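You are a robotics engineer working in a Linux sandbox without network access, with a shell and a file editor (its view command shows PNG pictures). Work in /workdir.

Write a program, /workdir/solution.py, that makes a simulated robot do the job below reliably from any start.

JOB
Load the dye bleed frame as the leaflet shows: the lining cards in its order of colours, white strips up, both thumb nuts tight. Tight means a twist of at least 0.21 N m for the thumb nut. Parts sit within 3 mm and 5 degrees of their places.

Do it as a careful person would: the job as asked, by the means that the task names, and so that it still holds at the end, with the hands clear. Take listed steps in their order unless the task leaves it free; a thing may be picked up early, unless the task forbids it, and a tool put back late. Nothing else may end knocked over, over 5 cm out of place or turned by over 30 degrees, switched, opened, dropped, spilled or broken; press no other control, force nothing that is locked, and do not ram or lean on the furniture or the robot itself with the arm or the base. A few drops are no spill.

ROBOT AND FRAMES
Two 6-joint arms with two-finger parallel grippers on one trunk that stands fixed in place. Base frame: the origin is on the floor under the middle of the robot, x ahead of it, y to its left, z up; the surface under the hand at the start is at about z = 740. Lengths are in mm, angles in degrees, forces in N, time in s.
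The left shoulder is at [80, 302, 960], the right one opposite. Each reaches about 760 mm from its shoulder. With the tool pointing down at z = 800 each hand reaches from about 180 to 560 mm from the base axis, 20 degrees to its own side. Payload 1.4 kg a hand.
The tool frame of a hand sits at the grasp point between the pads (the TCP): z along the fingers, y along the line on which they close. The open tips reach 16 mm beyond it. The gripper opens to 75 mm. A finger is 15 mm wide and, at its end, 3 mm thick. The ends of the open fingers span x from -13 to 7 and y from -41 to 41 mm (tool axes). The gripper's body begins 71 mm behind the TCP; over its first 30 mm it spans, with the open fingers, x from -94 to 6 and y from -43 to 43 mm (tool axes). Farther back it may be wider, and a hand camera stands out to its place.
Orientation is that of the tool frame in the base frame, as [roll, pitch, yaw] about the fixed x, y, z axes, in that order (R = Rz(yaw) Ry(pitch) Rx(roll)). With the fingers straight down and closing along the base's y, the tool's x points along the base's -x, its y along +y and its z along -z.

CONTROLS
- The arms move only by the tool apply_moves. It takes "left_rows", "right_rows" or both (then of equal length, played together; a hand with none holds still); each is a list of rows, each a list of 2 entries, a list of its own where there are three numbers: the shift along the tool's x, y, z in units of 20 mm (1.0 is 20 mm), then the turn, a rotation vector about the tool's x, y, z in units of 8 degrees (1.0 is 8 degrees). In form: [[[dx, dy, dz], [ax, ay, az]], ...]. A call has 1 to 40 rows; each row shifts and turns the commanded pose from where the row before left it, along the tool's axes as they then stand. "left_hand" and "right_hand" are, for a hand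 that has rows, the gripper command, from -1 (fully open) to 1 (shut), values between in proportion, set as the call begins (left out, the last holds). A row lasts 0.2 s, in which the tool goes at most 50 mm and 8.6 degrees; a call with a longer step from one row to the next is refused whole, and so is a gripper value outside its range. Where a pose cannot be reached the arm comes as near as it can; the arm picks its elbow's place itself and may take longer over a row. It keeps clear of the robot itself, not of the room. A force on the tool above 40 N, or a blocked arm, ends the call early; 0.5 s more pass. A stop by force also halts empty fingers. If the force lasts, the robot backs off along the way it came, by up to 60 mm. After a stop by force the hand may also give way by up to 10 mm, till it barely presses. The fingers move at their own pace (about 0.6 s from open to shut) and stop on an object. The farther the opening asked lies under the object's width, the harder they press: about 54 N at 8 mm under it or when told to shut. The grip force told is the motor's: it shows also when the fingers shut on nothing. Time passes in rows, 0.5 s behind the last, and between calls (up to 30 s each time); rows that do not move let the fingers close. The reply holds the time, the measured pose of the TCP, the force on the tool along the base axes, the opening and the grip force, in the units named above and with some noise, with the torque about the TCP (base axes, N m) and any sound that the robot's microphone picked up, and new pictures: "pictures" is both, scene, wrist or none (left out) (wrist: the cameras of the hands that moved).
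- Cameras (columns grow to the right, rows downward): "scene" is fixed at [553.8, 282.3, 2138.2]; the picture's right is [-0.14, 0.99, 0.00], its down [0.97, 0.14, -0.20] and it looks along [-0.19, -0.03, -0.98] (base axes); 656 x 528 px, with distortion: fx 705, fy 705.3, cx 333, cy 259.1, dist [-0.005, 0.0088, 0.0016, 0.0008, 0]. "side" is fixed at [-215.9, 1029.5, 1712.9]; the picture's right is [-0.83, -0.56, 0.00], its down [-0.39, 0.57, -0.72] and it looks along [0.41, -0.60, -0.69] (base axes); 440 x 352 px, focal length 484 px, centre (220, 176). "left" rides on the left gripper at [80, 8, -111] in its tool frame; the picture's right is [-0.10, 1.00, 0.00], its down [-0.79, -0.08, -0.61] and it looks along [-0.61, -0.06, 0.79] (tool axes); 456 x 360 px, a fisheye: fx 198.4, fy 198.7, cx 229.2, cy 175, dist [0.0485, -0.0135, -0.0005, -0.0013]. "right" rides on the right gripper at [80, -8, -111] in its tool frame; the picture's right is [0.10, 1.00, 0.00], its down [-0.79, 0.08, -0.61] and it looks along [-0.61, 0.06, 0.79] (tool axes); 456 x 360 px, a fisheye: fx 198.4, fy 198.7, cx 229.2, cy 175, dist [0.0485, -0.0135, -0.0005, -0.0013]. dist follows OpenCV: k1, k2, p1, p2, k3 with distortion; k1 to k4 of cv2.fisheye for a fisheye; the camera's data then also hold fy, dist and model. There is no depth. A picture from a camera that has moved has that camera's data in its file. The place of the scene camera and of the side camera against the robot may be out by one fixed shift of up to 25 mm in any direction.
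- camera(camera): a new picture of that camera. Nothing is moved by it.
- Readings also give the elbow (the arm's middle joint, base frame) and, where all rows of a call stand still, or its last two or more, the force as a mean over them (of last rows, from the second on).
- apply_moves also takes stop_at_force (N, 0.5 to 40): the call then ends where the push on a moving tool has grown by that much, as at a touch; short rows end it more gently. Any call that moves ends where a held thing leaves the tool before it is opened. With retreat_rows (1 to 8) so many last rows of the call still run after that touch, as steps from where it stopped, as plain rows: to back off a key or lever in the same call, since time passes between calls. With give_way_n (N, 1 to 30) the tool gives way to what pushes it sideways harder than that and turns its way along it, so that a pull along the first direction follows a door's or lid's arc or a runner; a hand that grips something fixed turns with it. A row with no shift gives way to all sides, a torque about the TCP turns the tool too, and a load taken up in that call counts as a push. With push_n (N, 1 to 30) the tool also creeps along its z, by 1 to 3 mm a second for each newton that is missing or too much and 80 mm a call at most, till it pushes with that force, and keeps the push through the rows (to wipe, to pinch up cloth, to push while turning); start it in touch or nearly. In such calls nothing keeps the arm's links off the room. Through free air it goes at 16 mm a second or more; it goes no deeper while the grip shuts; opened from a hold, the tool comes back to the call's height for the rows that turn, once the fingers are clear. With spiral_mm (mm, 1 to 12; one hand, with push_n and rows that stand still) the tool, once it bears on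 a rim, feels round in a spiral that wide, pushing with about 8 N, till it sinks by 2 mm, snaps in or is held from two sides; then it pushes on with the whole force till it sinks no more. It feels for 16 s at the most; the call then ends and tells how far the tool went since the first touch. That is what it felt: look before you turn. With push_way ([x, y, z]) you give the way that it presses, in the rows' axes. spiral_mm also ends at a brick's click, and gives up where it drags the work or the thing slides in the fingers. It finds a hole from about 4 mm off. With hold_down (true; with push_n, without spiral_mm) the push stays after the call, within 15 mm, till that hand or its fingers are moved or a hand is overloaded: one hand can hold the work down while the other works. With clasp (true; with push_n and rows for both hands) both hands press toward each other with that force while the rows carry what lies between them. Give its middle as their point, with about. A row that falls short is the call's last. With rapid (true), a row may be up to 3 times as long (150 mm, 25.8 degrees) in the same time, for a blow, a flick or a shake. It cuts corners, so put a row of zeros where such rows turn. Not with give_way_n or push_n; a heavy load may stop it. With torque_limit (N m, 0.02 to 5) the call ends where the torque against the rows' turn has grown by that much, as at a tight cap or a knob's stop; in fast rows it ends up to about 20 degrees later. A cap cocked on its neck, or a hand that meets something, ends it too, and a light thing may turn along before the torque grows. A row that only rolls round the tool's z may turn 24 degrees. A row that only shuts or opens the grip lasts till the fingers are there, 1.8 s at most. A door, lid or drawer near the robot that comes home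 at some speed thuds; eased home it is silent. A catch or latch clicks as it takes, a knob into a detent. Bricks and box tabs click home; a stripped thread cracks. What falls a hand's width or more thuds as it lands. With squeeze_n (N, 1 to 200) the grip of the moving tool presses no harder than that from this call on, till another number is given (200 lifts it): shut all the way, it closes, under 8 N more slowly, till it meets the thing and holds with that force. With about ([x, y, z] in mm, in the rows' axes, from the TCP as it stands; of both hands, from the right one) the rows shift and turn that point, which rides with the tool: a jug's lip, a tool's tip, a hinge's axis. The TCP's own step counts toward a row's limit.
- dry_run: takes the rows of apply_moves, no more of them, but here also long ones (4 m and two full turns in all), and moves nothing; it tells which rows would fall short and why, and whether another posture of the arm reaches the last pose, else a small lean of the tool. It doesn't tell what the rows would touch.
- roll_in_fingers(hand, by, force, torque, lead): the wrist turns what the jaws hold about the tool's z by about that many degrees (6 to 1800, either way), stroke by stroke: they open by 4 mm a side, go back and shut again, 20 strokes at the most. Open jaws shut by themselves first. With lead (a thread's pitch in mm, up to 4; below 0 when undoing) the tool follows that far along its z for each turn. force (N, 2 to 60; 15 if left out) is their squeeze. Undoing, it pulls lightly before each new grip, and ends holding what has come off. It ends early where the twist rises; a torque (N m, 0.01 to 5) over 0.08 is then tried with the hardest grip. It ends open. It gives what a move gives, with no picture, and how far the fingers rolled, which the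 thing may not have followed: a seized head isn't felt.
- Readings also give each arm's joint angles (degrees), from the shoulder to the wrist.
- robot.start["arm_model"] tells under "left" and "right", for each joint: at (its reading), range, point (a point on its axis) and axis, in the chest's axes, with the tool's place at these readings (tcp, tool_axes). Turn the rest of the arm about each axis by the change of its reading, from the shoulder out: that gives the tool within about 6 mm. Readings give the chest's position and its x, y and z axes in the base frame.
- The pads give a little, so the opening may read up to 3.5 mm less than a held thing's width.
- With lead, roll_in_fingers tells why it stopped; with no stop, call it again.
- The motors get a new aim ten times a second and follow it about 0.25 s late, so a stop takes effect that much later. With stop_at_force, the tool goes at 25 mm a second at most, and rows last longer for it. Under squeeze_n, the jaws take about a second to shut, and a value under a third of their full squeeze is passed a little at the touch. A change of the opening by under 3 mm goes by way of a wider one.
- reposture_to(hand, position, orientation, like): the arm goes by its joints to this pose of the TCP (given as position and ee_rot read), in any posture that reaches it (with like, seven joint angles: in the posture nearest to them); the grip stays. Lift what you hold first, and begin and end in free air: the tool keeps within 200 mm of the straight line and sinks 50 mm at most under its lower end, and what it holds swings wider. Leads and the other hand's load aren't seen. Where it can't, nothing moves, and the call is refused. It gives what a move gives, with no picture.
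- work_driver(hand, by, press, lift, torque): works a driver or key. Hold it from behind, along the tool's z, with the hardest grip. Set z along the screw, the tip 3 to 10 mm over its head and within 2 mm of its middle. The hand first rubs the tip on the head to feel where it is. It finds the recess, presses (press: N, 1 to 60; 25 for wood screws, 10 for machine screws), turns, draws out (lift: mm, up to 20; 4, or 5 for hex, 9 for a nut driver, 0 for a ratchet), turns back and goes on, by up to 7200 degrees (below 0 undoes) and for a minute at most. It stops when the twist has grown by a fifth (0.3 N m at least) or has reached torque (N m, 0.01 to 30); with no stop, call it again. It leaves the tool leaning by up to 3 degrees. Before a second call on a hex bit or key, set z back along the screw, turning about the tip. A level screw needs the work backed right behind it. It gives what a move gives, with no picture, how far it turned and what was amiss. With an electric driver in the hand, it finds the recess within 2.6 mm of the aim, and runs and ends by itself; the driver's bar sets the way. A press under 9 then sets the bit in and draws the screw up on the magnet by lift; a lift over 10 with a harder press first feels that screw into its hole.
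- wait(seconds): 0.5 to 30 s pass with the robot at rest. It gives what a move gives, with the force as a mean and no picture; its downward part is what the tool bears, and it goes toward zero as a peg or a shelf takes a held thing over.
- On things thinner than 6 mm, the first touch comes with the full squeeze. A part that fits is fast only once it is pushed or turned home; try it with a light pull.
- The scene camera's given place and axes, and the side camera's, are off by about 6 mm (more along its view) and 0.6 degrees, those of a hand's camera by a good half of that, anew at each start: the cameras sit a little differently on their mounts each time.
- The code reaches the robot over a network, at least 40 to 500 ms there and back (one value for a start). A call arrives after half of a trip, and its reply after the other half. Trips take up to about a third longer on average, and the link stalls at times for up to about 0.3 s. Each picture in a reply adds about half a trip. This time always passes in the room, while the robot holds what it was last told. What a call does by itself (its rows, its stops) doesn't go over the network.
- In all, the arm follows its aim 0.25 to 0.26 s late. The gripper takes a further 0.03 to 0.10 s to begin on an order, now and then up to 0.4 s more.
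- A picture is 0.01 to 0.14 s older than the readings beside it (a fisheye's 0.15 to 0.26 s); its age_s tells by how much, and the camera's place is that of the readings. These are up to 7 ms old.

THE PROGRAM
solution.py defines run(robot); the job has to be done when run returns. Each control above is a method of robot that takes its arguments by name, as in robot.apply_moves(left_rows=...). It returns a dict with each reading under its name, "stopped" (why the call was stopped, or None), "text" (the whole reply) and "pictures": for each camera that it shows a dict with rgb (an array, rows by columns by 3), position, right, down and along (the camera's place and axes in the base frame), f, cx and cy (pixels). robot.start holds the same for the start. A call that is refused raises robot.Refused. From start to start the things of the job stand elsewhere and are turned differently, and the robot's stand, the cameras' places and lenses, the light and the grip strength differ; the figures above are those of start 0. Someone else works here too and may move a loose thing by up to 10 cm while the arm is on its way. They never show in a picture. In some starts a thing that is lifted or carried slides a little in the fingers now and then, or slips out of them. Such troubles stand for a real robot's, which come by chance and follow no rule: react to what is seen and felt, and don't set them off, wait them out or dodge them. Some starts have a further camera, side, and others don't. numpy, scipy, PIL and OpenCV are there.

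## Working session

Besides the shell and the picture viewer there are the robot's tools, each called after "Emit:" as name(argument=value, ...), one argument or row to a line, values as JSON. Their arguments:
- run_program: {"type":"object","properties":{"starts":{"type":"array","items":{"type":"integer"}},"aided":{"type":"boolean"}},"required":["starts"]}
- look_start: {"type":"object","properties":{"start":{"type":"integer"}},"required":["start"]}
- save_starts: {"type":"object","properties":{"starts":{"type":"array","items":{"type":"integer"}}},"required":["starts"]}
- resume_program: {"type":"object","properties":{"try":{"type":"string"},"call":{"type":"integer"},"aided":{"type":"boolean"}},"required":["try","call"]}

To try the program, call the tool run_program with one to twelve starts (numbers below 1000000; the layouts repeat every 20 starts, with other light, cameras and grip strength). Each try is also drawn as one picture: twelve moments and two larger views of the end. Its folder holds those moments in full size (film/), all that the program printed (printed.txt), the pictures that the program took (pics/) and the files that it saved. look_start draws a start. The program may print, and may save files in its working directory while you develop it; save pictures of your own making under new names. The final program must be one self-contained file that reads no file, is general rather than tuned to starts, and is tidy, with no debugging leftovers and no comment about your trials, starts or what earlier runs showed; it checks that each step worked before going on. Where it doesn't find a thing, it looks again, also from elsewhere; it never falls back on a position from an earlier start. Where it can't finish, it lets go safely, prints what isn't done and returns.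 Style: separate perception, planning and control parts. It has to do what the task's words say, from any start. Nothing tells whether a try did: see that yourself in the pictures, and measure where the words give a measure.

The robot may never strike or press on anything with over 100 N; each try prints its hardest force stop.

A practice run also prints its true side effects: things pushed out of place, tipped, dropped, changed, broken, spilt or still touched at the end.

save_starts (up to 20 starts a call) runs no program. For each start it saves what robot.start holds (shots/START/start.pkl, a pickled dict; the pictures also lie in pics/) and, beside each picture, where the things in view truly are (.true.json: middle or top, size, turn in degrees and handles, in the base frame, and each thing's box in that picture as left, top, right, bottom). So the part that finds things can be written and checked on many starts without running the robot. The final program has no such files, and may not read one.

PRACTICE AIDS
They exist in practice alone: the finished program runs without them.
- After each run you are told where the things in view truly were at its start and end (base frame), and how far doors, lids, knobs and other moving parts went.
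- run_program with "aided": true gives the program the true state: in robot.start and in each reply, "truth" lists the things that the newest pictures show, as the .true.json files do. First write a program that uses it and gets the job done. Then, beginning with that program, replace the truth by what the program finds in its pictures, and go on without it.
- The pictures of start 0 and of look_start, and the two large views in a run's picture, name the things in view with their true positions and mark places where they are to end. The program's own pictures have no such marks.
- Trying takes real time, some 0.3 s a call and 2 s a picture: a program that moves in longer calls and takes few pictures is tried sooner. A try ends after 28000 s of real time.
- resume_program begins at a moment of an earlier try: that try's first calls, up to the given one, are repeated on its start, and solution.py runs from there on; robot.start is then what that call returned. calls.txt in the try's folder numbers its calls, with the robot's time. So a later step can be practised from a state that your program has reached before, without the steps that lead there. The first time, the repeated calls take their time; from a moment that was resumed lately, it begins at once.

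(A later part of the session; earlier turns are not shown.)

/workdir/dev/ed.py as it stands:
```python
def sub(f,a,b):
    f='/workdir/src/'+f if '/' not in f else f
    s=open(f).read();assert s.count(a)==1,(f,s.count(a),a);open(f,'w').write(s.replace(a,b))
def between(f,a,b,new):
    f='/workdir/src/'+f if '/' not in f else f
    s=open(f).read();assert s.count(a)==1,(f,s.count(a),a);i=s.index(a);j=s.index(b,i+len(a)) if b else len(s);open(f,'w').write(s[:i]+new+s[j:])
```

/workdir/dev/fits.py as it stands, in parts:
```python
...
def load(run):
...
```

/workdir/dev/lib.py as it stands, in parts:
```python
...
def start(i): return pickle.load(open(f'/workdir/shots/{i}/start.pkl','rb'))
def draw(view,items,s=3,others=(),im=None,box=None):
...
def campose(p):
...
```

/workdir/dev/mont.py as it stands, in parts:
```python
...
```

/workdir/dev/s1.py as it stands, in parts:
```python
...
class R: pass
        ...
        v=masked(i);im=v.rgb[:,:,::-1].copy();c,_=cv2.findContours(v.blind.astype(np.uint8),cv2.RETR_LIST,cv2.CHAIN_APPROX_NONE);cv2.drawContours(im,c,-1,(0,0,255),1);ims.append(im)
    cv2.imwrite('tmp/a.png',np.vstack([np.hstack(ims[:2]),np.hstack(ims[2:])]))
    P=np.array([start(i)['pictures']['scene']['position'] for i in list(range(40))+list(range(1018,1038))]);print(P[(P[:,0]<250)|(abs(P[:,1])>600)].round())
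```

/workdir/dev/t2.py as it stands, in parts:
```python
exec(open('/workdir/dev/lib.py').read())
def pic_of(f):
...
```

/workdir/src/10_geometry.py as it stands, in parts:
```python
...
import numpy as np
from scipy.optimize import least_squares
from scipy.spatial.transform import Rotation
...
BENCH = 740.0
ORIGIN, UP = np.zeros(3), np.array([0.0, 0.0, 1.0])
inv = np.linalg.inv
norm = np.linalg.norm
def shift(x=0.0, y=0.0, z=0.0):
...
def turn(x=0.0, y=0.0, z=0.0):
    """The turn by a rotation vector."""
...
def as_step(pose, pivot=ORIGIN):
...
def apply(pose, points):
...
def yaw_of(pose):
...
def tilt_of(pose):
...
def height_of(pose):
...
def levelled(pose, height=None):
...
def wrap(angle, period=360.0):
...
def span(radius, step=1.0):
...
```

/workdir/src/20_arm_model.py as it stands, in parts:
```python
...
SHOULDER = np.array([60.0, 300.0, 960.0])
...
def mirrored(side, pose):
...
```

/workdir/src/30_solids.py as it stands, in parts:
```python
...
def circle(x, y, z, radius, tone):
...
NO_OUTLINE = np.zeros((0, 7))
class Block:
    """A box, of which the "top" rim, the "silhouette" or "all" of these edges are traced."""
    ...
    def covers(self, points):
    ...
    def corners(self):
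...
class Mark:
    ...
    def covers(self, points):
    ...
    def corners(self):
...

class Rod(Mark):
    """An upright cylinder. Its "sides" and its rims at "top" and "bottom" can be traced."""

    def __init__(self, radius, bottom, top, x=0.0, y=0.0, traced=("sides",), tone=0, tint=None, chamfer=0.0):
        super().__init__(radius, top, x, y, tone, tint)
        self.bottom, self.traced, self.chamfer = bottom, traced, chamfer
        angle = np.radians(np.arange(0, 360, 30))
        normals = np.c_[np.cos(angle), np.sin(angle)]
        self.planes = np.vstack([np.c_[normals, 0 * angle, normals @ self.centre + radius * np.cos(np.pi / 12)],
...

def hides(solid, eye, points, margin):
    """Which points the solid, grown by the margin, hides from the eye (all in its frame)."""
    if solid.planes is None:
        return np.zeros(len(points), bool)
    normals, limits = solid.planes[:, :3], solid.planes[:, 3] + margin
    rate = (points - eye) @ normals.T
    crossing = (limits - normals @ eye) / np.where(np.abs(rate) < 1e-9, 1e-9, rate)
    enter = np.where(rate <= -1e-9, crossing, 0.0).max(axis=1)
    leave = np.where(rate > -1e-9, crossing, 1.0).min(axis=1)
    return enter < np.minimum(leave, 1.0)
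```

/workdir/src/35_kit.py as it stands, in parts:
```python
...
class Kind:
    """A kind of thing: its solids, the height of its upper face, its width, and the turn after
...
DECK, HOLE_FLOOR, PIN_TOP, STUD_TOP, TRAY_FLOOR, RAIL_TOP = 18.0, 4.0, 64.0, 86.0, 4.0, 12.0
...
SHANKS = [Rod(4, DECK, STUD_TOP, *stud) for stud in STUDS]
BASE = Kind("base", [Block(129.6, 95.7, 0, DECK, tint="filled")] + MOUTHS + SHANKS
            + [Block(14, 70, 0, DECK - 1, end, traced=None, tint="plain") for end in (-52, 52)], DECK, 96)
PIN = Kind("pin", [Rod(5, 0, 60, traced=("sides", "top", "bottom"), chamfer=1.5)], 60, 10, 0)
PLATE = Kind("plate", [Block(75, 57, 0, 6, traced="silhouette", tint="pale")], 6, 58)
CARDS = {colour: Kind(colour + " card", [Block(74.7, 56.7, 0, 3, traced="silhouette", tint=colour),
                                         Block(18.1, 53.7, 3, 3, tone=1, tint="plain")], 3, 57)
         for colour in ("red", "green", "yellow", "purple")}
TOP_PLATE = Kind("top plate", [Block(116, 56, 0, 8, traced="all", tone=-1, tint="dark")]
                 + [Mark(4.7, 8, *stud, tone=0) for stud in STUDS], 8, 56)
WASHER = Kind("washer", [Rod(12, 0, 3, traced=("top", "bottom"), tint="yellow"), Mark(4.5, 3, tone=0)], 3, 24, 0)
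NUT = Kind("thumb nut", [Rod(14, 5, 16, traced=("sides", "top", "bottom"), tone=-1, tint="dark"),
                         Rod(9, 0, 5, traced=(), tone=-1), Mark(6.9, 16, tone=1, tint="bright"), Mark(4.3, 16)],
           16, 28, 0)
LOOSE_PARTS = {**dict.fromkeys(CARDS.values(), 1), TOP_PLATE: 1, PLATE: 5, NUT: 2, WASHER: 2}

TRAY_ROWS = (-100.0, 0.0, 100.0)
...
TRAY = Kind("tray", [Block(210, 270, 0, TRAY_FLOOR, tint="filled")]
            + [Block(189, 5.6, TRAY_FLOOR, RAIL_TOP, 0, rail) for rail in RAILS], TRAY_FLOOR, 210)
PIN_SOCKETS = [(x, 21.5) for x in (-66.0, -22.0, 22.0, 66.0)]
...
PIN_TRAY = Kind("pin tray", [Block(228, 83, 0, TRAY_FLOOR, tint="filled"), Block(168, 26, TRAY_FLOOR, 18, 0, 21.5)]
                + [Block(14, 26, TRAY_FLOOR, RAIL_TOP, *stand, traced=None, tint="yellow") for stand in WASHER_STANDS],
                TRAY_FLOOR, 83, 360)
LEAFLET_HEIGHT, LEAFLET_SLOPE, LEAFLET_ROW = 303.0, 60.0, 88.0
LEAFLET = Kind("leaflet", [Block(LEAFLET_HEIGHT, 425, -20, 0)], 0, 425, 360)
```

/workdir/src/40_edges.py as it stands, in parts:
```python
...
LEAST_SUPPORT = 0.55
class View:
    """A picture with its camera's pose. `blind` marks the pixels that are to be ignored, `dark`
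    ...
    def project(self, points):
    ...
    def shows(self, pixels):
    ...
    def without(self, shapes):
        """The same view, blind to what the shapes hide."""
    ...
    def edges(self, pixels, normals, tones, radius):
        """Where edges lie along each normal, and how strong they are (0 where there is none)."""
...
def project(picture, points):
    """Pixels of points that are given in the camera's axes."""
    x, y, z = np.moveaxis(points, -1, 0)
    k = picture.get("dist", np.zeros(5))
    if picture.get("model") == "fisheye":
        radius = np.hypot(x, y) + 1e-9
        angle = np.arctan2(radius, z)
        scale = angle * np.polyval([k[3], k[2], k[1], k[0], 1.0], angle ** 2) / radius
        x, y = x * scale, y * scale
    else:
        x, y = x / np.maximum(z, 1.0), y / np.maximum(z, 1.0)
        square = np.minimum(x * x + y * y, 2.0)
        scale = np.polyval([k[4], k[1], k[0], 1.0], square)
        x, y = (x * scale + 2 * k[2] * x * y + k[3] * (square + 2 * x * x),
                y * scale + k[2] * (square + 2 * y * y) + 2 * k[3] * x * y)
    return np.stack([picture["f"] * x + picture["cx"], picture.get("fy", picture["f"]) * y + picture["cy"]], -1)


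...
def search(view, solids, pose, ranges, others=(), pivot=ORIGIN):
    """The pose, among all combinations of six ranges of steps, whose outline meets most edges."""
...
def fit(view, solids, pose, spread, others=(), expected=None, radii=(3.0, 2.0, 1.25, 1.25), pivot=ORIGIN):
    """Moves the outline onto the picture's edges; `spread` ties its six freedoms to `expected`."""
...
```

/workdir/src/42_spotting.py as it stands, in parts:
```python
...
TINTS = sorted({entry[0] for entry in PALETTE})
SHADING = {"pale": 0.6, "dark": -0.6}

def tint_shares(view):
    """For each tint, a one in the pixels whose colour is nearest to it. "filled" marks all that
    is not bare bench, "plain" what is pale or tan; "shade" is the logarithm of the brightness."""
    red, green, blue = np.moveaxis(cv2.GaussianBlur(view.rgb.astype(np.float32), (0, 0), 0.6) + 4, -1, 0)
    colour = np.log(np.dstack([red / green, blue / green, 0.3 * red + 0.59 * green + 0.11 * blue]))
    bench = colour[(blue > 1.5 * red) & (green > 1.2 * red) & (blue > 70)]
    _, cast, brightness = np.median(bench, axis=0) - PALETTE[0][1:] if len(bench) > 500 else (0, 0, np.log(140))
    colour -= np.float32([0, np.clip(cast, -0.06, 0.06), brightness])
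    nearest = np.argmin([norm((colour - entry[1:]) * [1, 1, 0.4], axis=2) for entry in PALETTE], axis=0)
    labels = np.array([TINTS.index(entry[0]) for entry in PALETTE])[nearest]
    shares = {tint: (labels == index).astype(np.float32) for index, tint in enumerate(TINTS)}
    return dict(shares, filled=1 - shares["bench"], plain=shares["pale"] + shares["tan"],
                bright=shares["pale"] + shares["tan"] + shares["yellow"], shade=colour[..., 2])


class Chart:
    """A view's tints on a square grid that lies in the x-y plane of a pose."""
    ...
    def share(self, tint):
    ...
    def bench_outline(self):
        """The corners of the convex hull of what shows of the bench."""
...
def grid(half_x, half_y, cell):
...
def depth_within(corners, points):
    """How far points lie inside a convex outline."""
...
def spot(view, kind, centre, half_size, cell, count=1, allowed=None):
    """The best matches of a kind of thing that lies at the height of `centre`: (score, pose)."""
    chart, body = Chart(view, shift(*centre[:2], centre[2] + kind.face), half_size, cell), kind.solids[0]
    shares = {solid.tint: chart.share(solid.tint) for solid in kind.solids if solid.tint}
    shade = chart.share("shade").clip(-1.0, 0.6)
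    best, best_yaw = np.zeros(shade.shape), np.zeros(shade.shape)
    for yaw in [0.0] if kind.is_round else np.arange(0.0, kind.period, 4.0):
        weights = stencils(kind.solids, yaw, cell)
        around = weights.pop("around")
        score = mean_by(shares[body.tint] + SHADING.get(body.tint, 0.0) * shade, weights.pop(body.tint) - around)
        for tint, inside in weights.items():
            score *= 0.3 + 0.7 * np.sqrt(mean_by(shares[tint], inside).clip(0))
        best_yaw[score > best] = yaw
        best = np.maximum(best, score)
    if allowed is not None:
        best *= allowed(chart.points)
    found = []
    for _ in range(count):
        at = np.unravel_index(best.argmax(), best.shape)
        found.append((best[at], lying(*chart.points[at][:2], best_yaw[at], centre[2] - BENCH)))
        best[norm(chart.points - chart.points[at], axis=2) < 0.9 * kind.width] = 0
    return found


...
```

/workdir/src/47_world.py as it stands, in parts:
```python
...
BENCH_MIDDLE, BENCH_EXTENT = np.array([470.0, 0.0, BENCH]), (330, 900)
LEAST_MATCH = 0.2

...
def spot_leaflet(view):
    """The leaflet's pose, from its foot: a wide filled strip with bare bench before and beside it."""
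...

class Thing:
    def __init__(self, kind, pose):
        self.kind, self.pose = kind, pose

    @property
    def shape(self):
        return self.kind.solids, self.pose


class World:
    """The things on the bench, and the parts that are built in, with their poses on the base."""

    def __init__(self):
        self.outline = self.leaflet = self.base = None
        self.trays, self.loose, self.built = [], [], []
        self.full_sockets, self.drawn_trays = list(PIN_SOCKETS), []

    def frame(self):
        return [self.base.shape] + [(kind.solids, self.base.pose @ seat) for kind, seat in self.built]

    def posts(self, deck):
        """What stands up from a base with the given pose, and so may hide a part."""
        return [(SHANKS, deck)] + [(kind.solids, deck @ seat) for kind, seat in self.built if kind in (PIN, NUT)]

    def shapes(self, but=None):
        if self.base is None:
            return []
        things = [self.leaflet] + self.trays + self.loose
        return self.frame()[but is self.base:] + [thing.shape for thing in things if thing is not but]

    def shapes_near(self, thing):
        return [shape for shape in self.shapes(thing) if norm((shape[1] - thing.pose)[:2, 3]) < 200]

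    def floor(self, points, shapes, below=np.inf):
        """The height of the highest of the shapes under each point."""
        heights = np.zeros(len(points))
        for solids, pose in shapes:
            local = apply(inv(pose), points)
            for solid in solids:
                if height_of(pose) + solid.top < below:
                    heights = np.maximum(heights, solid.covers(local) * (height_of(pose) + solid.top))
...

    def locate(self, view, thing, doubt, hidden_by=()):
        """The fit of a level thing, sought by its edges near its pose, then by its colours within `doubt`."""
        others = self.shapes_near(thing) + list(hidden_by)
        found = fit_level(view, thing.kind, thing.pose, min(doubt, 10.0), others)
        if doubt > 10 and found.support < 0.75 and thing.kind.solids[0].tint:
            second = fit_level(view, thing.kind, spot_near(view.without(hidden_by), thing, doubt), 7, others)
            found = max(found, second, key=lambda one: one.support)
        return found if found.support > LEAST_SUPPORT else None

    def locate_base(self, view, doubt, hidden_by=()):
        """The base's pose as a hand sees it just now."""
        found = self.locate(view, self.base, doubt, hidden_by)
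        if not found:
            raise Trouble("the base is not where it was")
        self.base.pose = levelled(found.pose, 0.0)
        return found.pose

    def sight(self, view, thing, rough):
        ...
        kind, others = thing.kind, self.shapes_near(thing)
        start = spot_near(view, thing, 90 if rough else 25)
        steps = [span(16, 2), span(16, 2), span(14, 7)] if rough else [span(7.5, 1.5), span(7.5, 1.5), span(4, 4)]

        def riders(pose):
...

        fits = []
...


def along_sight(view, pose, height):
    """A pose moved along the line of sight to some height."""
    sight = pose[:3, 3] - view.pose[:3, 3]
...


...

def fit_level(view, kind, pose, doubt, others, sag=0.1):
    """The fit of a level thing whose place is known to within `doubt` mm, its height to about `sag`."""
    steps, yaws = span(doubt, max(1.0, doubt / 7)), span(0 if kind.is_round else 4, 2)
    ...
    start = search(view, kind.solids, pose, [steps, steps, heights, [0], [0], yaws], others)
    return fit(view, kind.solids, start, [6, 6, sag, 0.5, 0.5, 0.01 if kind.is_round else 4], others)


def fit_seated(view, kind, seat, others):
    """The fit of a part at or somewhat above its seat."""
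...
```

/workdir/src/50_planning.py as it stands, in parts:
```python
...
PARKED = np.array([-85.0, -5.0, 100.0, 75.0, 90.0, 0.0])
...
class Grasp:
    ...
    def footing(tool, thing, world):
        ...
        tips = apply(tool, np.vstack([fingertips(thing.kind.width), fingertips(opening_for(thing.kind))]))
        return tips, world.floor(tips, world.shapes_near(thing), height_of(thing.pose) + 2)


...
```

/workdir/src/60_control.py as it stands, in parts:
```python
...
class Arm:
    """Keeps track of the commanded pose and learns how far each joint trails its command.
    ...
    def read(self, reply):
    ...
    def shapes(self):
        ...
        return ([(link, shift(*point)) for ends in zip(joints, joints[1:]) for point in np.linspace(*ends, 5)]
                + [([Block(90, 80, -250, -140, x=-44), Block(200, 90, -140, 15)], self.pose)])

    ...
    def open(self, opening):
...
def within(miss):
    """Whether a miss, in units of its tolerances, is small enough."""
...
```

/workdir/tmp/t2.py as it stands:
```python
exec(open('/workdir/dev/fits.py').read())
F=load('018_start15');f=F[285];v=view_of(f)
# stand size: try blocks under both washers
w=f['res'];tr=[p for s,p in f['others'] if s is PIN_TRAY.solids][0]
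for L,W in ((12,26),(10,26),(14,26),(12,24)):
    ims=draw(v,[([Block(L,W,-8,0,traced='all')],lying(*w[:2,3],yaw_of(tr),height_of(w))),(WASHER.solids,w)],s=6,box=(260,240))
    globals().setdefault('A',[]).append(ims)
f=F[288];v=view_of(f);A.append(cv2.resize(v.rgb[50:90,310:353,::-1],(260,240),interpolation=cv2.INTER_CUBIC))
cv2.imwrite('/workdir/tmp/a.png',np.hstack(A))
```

View /workdir/tmp/b.png

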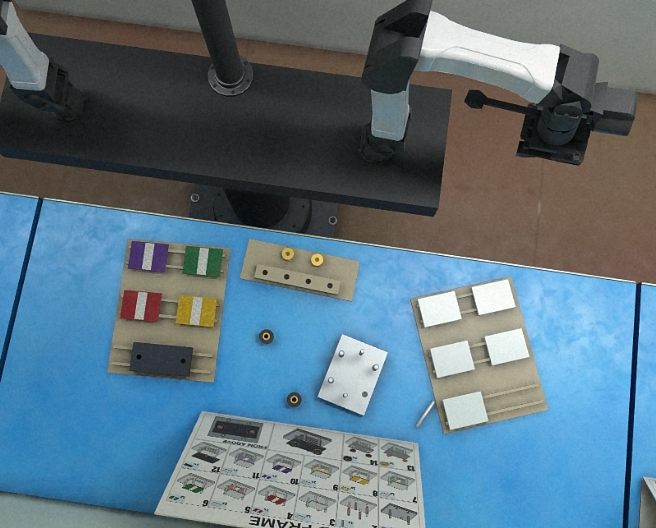

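```bash
cd /workdir && cp -r src tmp/src_v20 && python3 - <<'EOF'
import sys;sys.path.insert(0,'dev')
from ed import *
sub('10_geometry.py','from scipy.optimize import least_squares','from scipy.optimize import least_squares, linprog')
sub('30_solids.py','''def hides(solid''','''class Roller(Block):
    """A chamfered cylinder on its side, along x or, `crosswise`, along y."""

    def __init__(self, radius, length, chamfer, crosswise=False, tint=None):
        super().__init__(*np.roll([length, 2 * radius], crosswise), 0, 2 * radius, tint=tint)
        self.rod = Rod(radius, 0, length, chamfer=chamfer)
        self.ends = [circle(0, 0, z, radius - chamfer, 0) for z in (0, length)]
        self.laid = turn(z=90 * crosswise) @ shift(-length / 2, 0, radius) @ turn(y=90)
        self.planes = (self.rod.planes * [1, 1, 1, -1]) @ inv(self.laid) * [1, 1, 1, -1]

    def outline(self, eye):
        outline = np.vstack([self.rod.outline(apply(inv(self.laid), eye))] + self.ends)
        return np.c_[apply(self.laid, outline[:, :3]), outline[:, 3:6] @ self.laid[:3, :3].T, outline[:, 6]]


def hides(solid''')
sub('35_kit.py','''PLATE = Kind("plate"''','''FALLEN_PIN = Kind("fallen pin", [Roller(5, 60, 1.5, tint="steel")], 5, 10)
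PIN_BY_ENDS = Kind("fallen pin (by its ends)", [Roller(5, 60, 1.5, crosswise=True, tint="steel")], 5, 60)
PLATE = Kind("plate"''')
sub('35_kit.py','''LOOSE_PARTS = {**dict.fromkeys(CARDS.values(), 1), TOP_PLATE: 1, PLATE: 5, NUT: 2, WASHER: 2}
''','''LAYERS = [*CARDS.values(), TOP_PLATE, PLATE]
''')
sub('35_kit.py','''-20, 0)], 0, 425, 360)
''','''-20, 0)], 0, 425, 360)

FIXTURES = {TRAY: 2, PIN_TRAY: 1, BASE: 1}
PARTS = {**dict.fromkeys(LAYERS, 1), PLATE: 5, NUT: 2, WASHER: 2, FALLEN_PIN: 4}
KIT = {**FIXTURES, **PARTS}


def is_same_part(kind, other):
    return kind is other or {kind, other} <= {PIN, FALLEN_PIN, PIN_BY_ENDS}


def stood_up(held):
    """The pose of a fallen pin in the tool frame as that of a pin whose top is the gripped end."""
    return held @ turn(z=180 * (inv(held)[0, 3] < 0)) @ FALLEN_PIN.solids[0].laid
''')
sub('40_edges.py','angle = np.arctan2(radius, z)','angle = np.minimum(np.arctan2(radius, z), 1.4)')
sub('42_spotting.py','''    return dict(shares, filled=1 - shares["bench"], plain=shares["pale"] + shares["tan"],
                bright=shares["pale"] + shares["tan"] + shares["yellow"], shade=colour[..., 2])
''','''    mixtures = {name: sum(shares[tint] for tint in tints) for name, tints in MIXTURES.items()}
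    return dict(shares, **mixtures, shade=colour[..., 2])
''')
sub('42_spotting.py','''SHADING =''','''MIXTURES = {"filled": set(TINTS) - {"bench"}, "plain": {"pale", "tan"}, "bright": {"pale", "tan", "yellow"},
            "steel": {"pale", "dark"}}
SHADING =''')
sub('42_spotting.py','''    """For each tint, a one in the pixels whose colour is nearest to it. "filled" marks all that
    is not bare bench, "plain" what is pale or tan; "shade" is the logarithm of the brightness."""''','''    """For each tint and mixture, a one in the pixels whose colour is nearest to it, and as "shade"
    the logarithm of the brightness."""''')
sub('42_spotting.py','< 0.9 * kind.width] = 0','< max(0.9 * kind.width, body.reach)] = 0')

between('47_world.py','class Thing:','    def locate(self','''class Thing:
    """`view` is the view in which it was spotted, if any."""

    def __init__(self, kind, pose, view=None):
        self.kind, self.pose, self.view = kind, pose, view

    @property
    def shape(self):
        return self.kind.solids, self.pose


class World:
    """The things on the bench, and the parts that are built in, with their poses on the base."""

    def __init__(self):
        self.outline = self.leaflet = None
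        self.fixtures, self.loose, self.built = [], [], []
        self.full_sockets, self.drawn_trays, self.misses = list(PIN_SOCKETS), [], []

    # ---- what is known

    @property
    def base(self):
        return next((thing for thing in self.fixtures if thing.kind is BASE), None)

    @property
    def trays(self):
        return [thing for thing in self.fixtures if thing.kind is not BASE]

    def lacking(self, kind):
        """How many things of a kind are not accounted for."""
        known = [thing.kind for thing in self.fixtures + self.loose] + [built for built, _ in self.built]
        return max(0, KIT[FALLEN_PIN if kind is PIN else kind] - sum(is_same_part(kind, other) for other in known))

    def stack(self, deck):
        return [(kind.solids, deck @ seat) for kind, seat in self.built]

    def posts(self, deck):
        """What stands up from a base with the given pose, and so may hide a part."""
        return [(SHANKS, deck)] + [(kind.solids, deck @ seat) for kind, seat in self.built if kind in (PIN, NUT)]

    def shapes(self, but=None):
        things = [thing for thing in [self.leaflet] + self.fixtures + self.loose if thing and thing is not but]
        return [thing.shape for thing in things] + (self.stack(self.base.pose) if self.built else [])

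    def shapes_near(self, thing):
        return [shape for shape in self.shapes(thing) if norm((shape[1] - thing.pose)[:2, 3]) < 200]

    def lying_on(self, tray):
        return [thing for thing in self.loose if tray.kind.solids[0].covers(apply(inv(tray.pose), thing.pose[:3, 3]))]

    def drawable_tray(self, thing):
        """The tray with rails that a part lies on, unless it has been drawn nearer before."""
        for tray in self.trays:
            if (tray.kind is TRAY and thing in self.lying_on(tray)
                    and all(norm(tray.pose[:2, 3] - place) > 150 for place in self.drawn_trays)):
                return tray
        return None

    def rested(self, thing, pose):
        """The pose in which a part comes to rest on what lies beneath it, from near a given one."""
        body, level = thing.kind.solids[0], levelled(pose)
        feet = grid(*np.abs(body.corners()[:, :2]).max(axis=0) - 4.5, 2.5).reshape(-1, 3)
        bearers = self.fixtures + [other for other in self.loose if other.kind in LAYERS and thing.kind not in LAYERS]
        shapes = [bearer.shape for bearer in bearers] + (self.stack(self.base.pose) if self.built else [])
        floor = floor_under(apply(level, feet), shapes, height_of(pose) + 20)
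        plane = np.c_[np.ones(len(feet)), feet[:, :2]]
        limits = [(None, None)] + [(-0.7, 0.7) if np.ptp(along) else (0, 0) for along in feet.T[:2]]
        height, slope_x, slope_y = linprog([1, 0, 0], -plane, -floor, bounds=limits).x
        return levelled(pose, height) @ turn(*np.degrees(np.arctan([slope_y, -slope_x])))

    # ---- changes

    def move(self, thing, pose):
        """Gives a thing a new pose; a tray takes along what lies on it."""
        for rider in self.lying_on(thing) if thing in self.trays else []:
            rider.pose = pose @ inv(thing.pose) @ rider.pose
        thing.pose = pose

    def take(self, thing):
        self.loose.remove(thing)
        for tray in self.trays if thing.kind is PIN else []:
            place = apply(inv(tray.pose), thing.pose[:3, 3])[:2]
            self.full_sockets = [socket for socket in self.full_sockets if norm(place - socket) > 15]

    def misses_at(self, thing):
        return sum(norm(place - thing.pose[:2, 3]) < 15 for place in self.misses)

    def miss(self, thing):
        """Notes that a part could not be picked up; a pin's socket counts as empty the second time."""
        if thing in self.loose and (thing.kind is not PIN or self.misses_at(thing)):
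            self.take(thing)
        self.misses.append(thing.pose[:2, 3])

    def place_pins(self):
        self.loose = [thing for thing in self.loose if thing.kind is not PIN]
        for tray in self.trays:
            if tray.kind is PIN_TRAY:
                self.loose += [Thing(PIN, tray.pose @ shift(*socket, TRAY_FLOOR)) for socket in self.full_sockets]

    # ---- finding things

    def survey(self, view):
        """Finds everything anew, as far as a picture of the whole bench shows it."""
        self.outline = Chart(view, shift(*BENCH_MIDDLE), BENCH_EXTENT, 4).bench_outline()
        self.leaflet = Thing(LEAFLET, spot_leaflet(view))
        view = view.within(np.c_[self.outline, np.full(len(self.outline), BENCH)]).without([self.leaflet.shape])
        for thing in self.fixtures:
            self.follow(view.without([other.shape for other in self.fixtures if other is not thing]), thing)
        self.loose = [thing for thing in self.loose if not view.shows(view.project(thing.pose[:3, 3]))]
        self.add_from(view, KIT)

    def follow(self, view, thing):
        """Brings a fixture's pose up to date, if the view shows it well."""
        bare = Kind(thing.kind.name, thing.kind.solids[:1], thing.kind.face, thing.kind.width)
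        score, pose = spot_near(view, Thing(bare, thing.pose), 130)
        if score > CLEAR_MATCH:
            thing.pose = levelled(fit_level(view, thing.kind, pose, 4, []).pose, 0.0)

    def add_from(self, view, kinds):
        """Adds the lacking things of some kinds that a view shows on the bench or on the trays."""
        for kind in kinds:
            if self.lacking(kind) and kind in FIXTURES:
                self.fixtures += self.spot(view.without([thing.shape for thing in self.fixtures]), kind, 0.0)
            elif self.lacking(kind) and self.base:
                known = [thing.shape for thing in [self.base] + self.loose] + self.stack(self.base.pose)
                for part in self.spot(view.without(known), kind, RAIL_TOP * (kind in LAYERS + [WASHER])):
                    part.pose = self.rested(part, along_sight(view, part.pose, height_of(self.rested(part, part.pose))))
                    self.loose.append(part)
            self.place_pins()

    def spot(self, view, kind, height):
        """The likeliest things of a kind that lie at some height, judged by their colours and edges."""
        def allowed(points):
            eye, local = (apply(inv(self.leaflet.pose), where) for where in (view.pose[:3, 3], points.reshape(-1, 3)))
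            hidden = hides(LEAFLET.solids[0], eye, local, 0.0).reshape(points.shape[:2])
            return ~hidden & (depth_within(self.outline, points) > kind.width / 2 - 25)

        count, cell, matches = self.lacking(kind), 1.5 if kind.width < 30 else 4 if kind is TRAY else 3, []
        for score, pose in spot(view, kind, BENCH_MIDDLE + height * UP, BENCH_EXTENT, cell, count + 5, allowed):
            found = fit_level(view, kind, pose, 4, [])
            if is_likely(kind, score, found.support):
                matches.append((score * (0.2 + found.support), Thing(kind, levelled(found.pose, height), view)))
        return [thing for _, thing in sorted(matches, key=lambda match: -match[0])[:count]]

    def add_from_frame(self, view, deck, kind):
        """Adds a small part that lies loose on the base or on the top plate."""
        if kind is PIN:
            view = view.without([(grown(solids), pose) for solids, pose in self.posts(deck)])
            starts = [search(view, FALLEN_PIN.solids, deck @ shift(z=DECK) @ turn(z=yaw),
                             [span(50, 2.5), span(62, 1.5), [0], [0], [0], [0]]) for yaw in range(0, 180, 4)]
            found = max((fit_level(view, FALLEN_PIN, start, 4, []) for start in starts), key=lambda one: one.evidence)
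            kind, likely = FALLEN_PIN, found.support > 0.7 and found.evidence > 12
        else:
            top = next(deck @ seat @ shift(z=built.face) for built, seat in self.built if built is TOP_PLATE)
            view = view.without([shape for shape in self.stack(deck) if height_of(shape[1]) > height_of(top) - 1])
            score, pose = spot_near(view, Thing(kind, top), 60)
            found = fit_level(view, kind, pose, 4, self.posts(deck))
            likely = is_likely(kind, score, found.support)
        if likely:
            self.loose.append(Thing(kind, levelled(found.pose), view))

    def is_filled(self, view, deck, kind, seat, leeway):
        """Whether a part shows in its seat, or by up to `leeway` mm above it."""
        seat = deck @ seat
        found = fit_seated(view, kind, seat, self.posts(deck) + [(BASE.solids, deck)] * (kind is PIN))
        miss = as_step(inv(seat) @ along_sight(view, found.pose, max(height_of(seat), height_of(found.pose))))
        sits = np.abs(miss[:2]).max() < 3.5 and miss[2] < leeway and norm(miss[3:5]) < 6
        if kind in LAYERS:
            return sits and found.support > 0.6 and card_showing(view, seat @ shift(z=kind.face)) is (
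                kind if kind in CARDS.values() else None)
        return sits and found.support > 0.45 and found.evidence > 0

''')
between('47_world.py','    def locate(self','    def locate_base','''    def locate(self, view, thing, doubt, hidden_by=()):
        """The fit of a thing, sought by its edges near its pose, then by its colours within `doubt`."""
        kind, sag = thing.kind, 4.5 if thing.kind in LAYERS else 2.0
        others = [([solid for solid in solids if height_of(pose) + solid.top > height_of(thing.pose) + 1], pose)
                  for solids, pose in self.shapes_near(thing)] + list(hidden_by)
        found = fit_level(view, kind, thing.pose, min(doubt, 10.0), others, sag)
        if doubt > 10 and found.support < 0.75 and kind.solids[0].tint:
            second = fit_level(view, kind, spot_near(view.without(hidden_by), thing, doubt)[1], 7, others, sag)
            found = max(found, second, key=lambda one: one.support)
        return found if found.support > LEAST_SUPPORT else None

''')
sub('47_world.py','start = spot_near(view, thing, 90 if rough else 25)','_, start = spot_near(view, thing, 90 if rough else 25)')
between('47_world.py','def along_sight','def fit_level','''def is_likely(kind, score, support):
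    """Whether a thing is there, given the match of its colours and the support of its edges."""
    return score > CLEAR_MATCH or (kind.width < 30 and score > FAINT_MATCH and support > 0.75)


def floor_under(points, shapes, below):
    """The height of the highest of the shapes under each point, of those that stay below some height."""
    heights = np.zeros(len(points))
    for solids, pose in shapes:
        local = apply(inv(pose), points)
        for solid in solids:
            if height_of(pose) + solid.top < below:
                heights = np.maximum(heights, solid.covers(local) * (height_of(pose) + solid.top))
    return heights


def grown(rods):
    return [Rod(rod.radius + 1.5, rod.bottom, rod.top + 1.5, *rod.centre) for rod in rods]


def along_sight(view, pose, height):
    """A pose moved along the line of sight to some height."""
    sight = pose[:3, 3] - view.pose[:3, 3]
    return shift(*sight * (height - height_of(pose)) / sight[2]) @ pose


def spot_near(view, thing, doubt):
    """The best match of a thing's colours within `doubt` mm of its own pose: (score, pose)."""
    kind, size = thing.kind, doubt + thing.kind.solids[0].reach + 25
    (score, pose), = spot(view, kind, thing.pose[:3, 3], (size, size), min(size / 70, kind.width / 7), 1,
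                          lambda points: norm(points[..., :2] - thing.pose[:2, 3], axis=-1) < doubt)
    back = yaw_of(thing.pose) - yaw_of(pose)
    return score, pose @ turn(z=back if kind.is_round else back - wrap(back, 180))


def card_showing(view, face):
    """The card whose colour shows on the upper face of the stack, if any."""
    chart = Chart(view, face, (30, 22), 2)
    shares = {card: chart.share(colour).sum() / (chart.seen.sum() + 1) for colour, card in CARDS.items()}
    card = max(shares, key=shares.get)
    return card if shares[card] > 0.3 else None


''')
sub('47_world.py','LEAST_MATCH = 0.2','CLEAR_MATCH, FAINT_MATCH = 0.55, 0.2')
sub('47_world.py','''    return fit(view, kind.solids, start, [6, 6, sag, 0.5, 0.5, 0.01 if kind.is_round else 4], others)
''','''    tilt = 0.5 if tilt_of(pose) < 2 else 3.0
    return fit(view, kind.solids, start, [6, 6, sag, tilt, tilt, 0.01 if kind.is_round else 4], others)
''')
sub('47_world.py','''"""The fit of a level thing whose place''','''"""The fit of a lying thing whose place''')
sub('50_planning.py','world.floor(tips, world.shapes_near(thing), height_of(thing.pose) + 2)','floor_under(tips, world.shapes_near(thing), height_of(thing.pose) + 2)')
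sub('60_control.py','[Block(90, 80, -250, -140, x=-44), Block(200, 90, -140, 15)]','[Block(140, 90, -265, -140, x=-60), Block(215, 115, -140, 15)]')
EOF
cat > dev/s2.py <<'EOF'
exec(open('/workdir/dev/s1.py').read().split("if __name__")[0])
import collections
REC=[];_is=is_likely
def wspot(self, view, kind, height):
    def allowed(points):
        eye, local = (apply(inv(self.leaflet.pose), where) for where in (view.pose[:3, 3], points.reshape(-1, 3)))
        hidden = hides(LEAFLET.solids[0], eye, local, 0.0).reshape(points.shape[:2])
        return ~hidden & (depth_within(self.outline, points) > kind.width / 2 - 25)
    count, cell, matches = self.lacking(kind), 1.5 if kind.width < 30 else 4 if kind is TRAY else 3, []
    for score, pose in spot(view, kind, BENCH_MIDDLE + height * UP, BENCH_EXTENT, cell, count + 5, allowed):
        found = fit_level(view, kind, pose, 4, [])
        matches.append((score * (0.2 + found.support),score,found.support, Thing(kind, levelled(found.pose, height), view)))
    matches.sort(key=lambda m:-m[0]);n=0 if kind is FALLEN_PIN else count
    for i,m in enumerate(matches[:n+2]): REC.append((CUR,kind.name.split()[-1] if 'card' in kind.name else kind.name,i<n,m[1],m[2]))
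    return [m[3] for m in matches[:n]]
World.spot=wspot
def parked(d):
    p=pic_of(sorted(glob.glob(d+'/pics/*scene.png'))[1]);r=R();r.start=start(0);v=View(p,campose(p));S=[]
    for side in('left','right'):
        a=Arm(r,side);a.joints=PARKED;a.reply={side+'_elbow':apply(mirrored(side,shift(*SHOULDER)@turn(z=85)),[-3,0,263])};S+=a.shapes()
    return v.without(S)
if __name__=='__main__':
  for d in sorted(glob.glob('runs/019*')+glob.glob('runs/020*')):
    CUR=d[14:]
    if CUR=='1018': continue
    W=World();W.full_sockets=PIN_SOCKETS[:3]+[];t=time.time();v=parked(d)
    W.full_sockets=list(PIN_SOCKETS);W.survey(v);W.lacking=lambda k:1;W.add_from(v,[FALLEN_PIN])
  print('last took',time.time()-t)
  for k in dict.fromkeys(r[1] for r in REC):
    for yes in (True,False):
        a=sorted((r[3],r[4],r[0]) for r in REC if r[1]==k and r[2]==yes);a=a[:5] if yes else a[::-1][:5]
        print(k,yes,' '.join('%.2f/%.2f(%s)'%x for x in a), '' if yes else 'max sup of >.15: %.2f'%max([0]+[r[4] for r in REC if r[1]==k and not r[2] and r[3]>.15]))
EOF
python3 dev/s2.py
```

```text
Traceback (most recent call last):
  File "/workdir/dev/s2.py", line 1, in <module>
    exec(open('/workdir/dev/s1.py').read().split("if __name__")[0])
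    ~~~~^^^^^^^^^^^^^^^^^^^^^^^^^^^^^^^^^^^^^^^^^^^^^^^^^^^^^^^^^^^
  File "<string>", line 1
    exec(open('/workdir/dev/t2.py').read().split("
                                                 ^
SyntaxError: unterminated string literal (detected at line 1)
```

```bash
cd /workdir && cat >> dev/lib.py <<'EOF'
def use(name):
    s=open(f'/workdir/dev/{name}.py').read();i=s.rfind("\nif __name__");exec(s[:i] if i>0 else s,globals())
def pic_of(f):
    j=json.load(open(f[:-4]+'.json'));j['rgb']=cv2.imread(f)[:,:,::-1].copy();return j
EOF
sed -i "1s/.*/exec(open('\/workdir\/dev\/lib.py').read())/" dev/s1.py; sed -i "1s/.*/exec(open('\/workdir\/dev\/lib.py').read());use('s1')/" dev/s2.py; python3 dev/s2.py
```

```text
last took 11.319752216339111
tray True 0.95/0.31(1008) 0.95/0.44(10) 0.96/0.44(1008) 0.97/0.35(2) 0.97/0.48(2) 
tray False 0.49/0.15(14) 0.49/0.21(1014) 0.46/0.25(1002) 0.45/0.21(2) 0.44/0.20(1008) max sup of >.15: 0.32
pin tray True 0.89/0.71(11) 0.90/0.80(1011) 0.90/0.62(1008) 0.91/0.59(1012) 0.92/0.70(1005) 
pin tray False 0.20/0.25(1010) 0.20/0.18(14) 0.18/0.32(1014) 0.17/0.30(1014) 0.16/0.22(1017) max sup of >.15: 0.32
base True 0.66/1.00(18) 0.73/1.00(1005) 0.80/0.99(1008) 0.82/1.00(11) 0.83/1.00(1012) 
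base False 0.15/0.37(11) 0.15/0.36(1010) 0.15/0.28(1013) 0.13/0.41(1011) 0.12/0.31(10) max sup of >.15: 0.00
card True 0.84/0.90(15) 0.84/0.92(1013) 0.86/0.91(15) 0.87/0.71(10) 0.87/0.99(15) 
card False 0.46/0.62(17) 0.43/0.47(0) 0.43/0.45(1017) 0.43/0.42(2) 0.43/0.43(2) max sup of >.15: 0.65
top plate True 1.10/0.80(11) 1.15/0.78(1005) 1.15/0.76(1011) 1.16/0.64(1010) 1.18/0.61(2) 
top plate False 0.91/0.36(1013) 0.46/0.49(1013) 0.42/0.47(15) 0.42/0.37(15) 0.40/0.46(1008) max sup of >.15: 0.55
plate True 0.50/1.00(1002) 0.51/0.71(1002) 0.69/0.76(1002) 0.74/0.73(1002) 0.76/1.00(1002) 
plate False 0.55/0.46(1002) 0.48/0.62(1002) 0.29/0.81(15) 0.28/0.72(1013) 0.27/0.70(17) max sup of >.15: 0.94
thumb nut True 0.26/0.86(10) 0.36/0.93(14) 0.42/0.84(17) 0.45/0.93(1014) 0.48/0.84(17) 
thumb nut False 0.40/0.39(0) 0.39/0.34(1002) 0.36/0.39(18) 0.35/0.32(1005) 0.34/0.32(1012) max sup of >.15: 0.60
washer True 0.87/1.00(18) 0.91/1.00(17) 0.92/1.00(17) 0.92/1.00(2) 0.93/1.00(2) 
washer False 0.17/0.54(2) 0.16/0.52(15) 0.16/0.53(15) 0.15/0.77(1012) 0.15/0.36(10) max sup of >.15: 0.77
fallen pin True  
fallen pin False 0.89/0.74(1014) 0.88/0.63(1010) 0.86/0.63(11) 0.85/0.77(2) 0.85/0.72(1014) max sup of >.15: 0.87
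```

```bash
cd /workdir && python3 - <<'EOF'
import sys;sys.path.insert(0,'dev')
from ed import *
sub('30_solids.py','''class Rod(Mark):''','''class Patch(Mark):
    """A round area that is only known by its tint."""

    def outline(self, eye):
        return NO_OUTLINE


class Rod(Mark):''')
between('35_kit.py','FALLEN_PIN = Kind','PLATE = Kind','''FALLEN_PIN = Kind("fallen pin", [Roller(5, 60, 1.5, tint="steel")]
                  + [Patch(3.5, 0, end, tint="not steel") for end in (-38, 38)], 5, 10)
PIN_BY_ENDS = Kind("fallen pin (by its ends)", [Roller(5, 60, 1.5, crosswise=True)], 5, 60)
''')
sub('42_spotting.py','''"steel": {"pale", "dark"}}''','''"steel": {"pale", "dark"}, "not steel": set(TINTS) - {"pale", "dark"}}''')
sub('47_world.py','return score > CLEAR_MATCH or (kind.width < 30 and score > FAINT_MATCH and support > 0.75)','return score * (0.2 + support) > 0.4 or (kind is NUT and score > 0.2 and support > 0.75)')
sub('47_world.py','CLEAR_MATCH, FAINT_MATCH = 0.55, 0.2','CLEAR_MATCH = 0.6')
EOF
cat > dev/s3.py <<'EOF'
exec(open('/workdir/dev/lib.py').read());use('s2')
ims=[];out=[]
for d in sorted(glob.glob('runs/019*')+glob.glob('runs/020*'))[::2]:
    CUR=d[14:]
    W=World();v=parked(d);W.survey(v);v2=v.within(np.c_[W.outline, np.full(len(W.outline), BENCH)]).without([W.leaflet.shape]+[t.shape for t in [W.base]+W.loose])
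    for sc,p in spot(v2,FALLEN_PIN,BENCH_MIDDLE,BENCH_EXTENT,1.5,3,lambda q:depth_within(W.outline,q)>-20):
        r=fit_level(v2,FALLEN_PIN,p,4,[]);out.append((sc*(0.2+r.support),sc,r.support,r.pose,v,CUR,depth_within(W.outline,p[:3,3])))
out.sort(key=lambda x:-x[0])
for m,sc,su,p,v,c,dep in out[:18]:
    im=draw(v,[(FALLEN_PIN.solids,p)],3,box=(200,200));cv2.putText(im,'%.2f %.2f %d'%(sc,su,dep),(2,14),0,.5,(0,255,255));ims.append(im)
cv2.imwrite('tmp/a.png',np.vstack([np.hstack(ims[i:i+6]) for i in range(0,18,6)]))
EOF
python3 dev/s3.py
```

```text
(no output)
```

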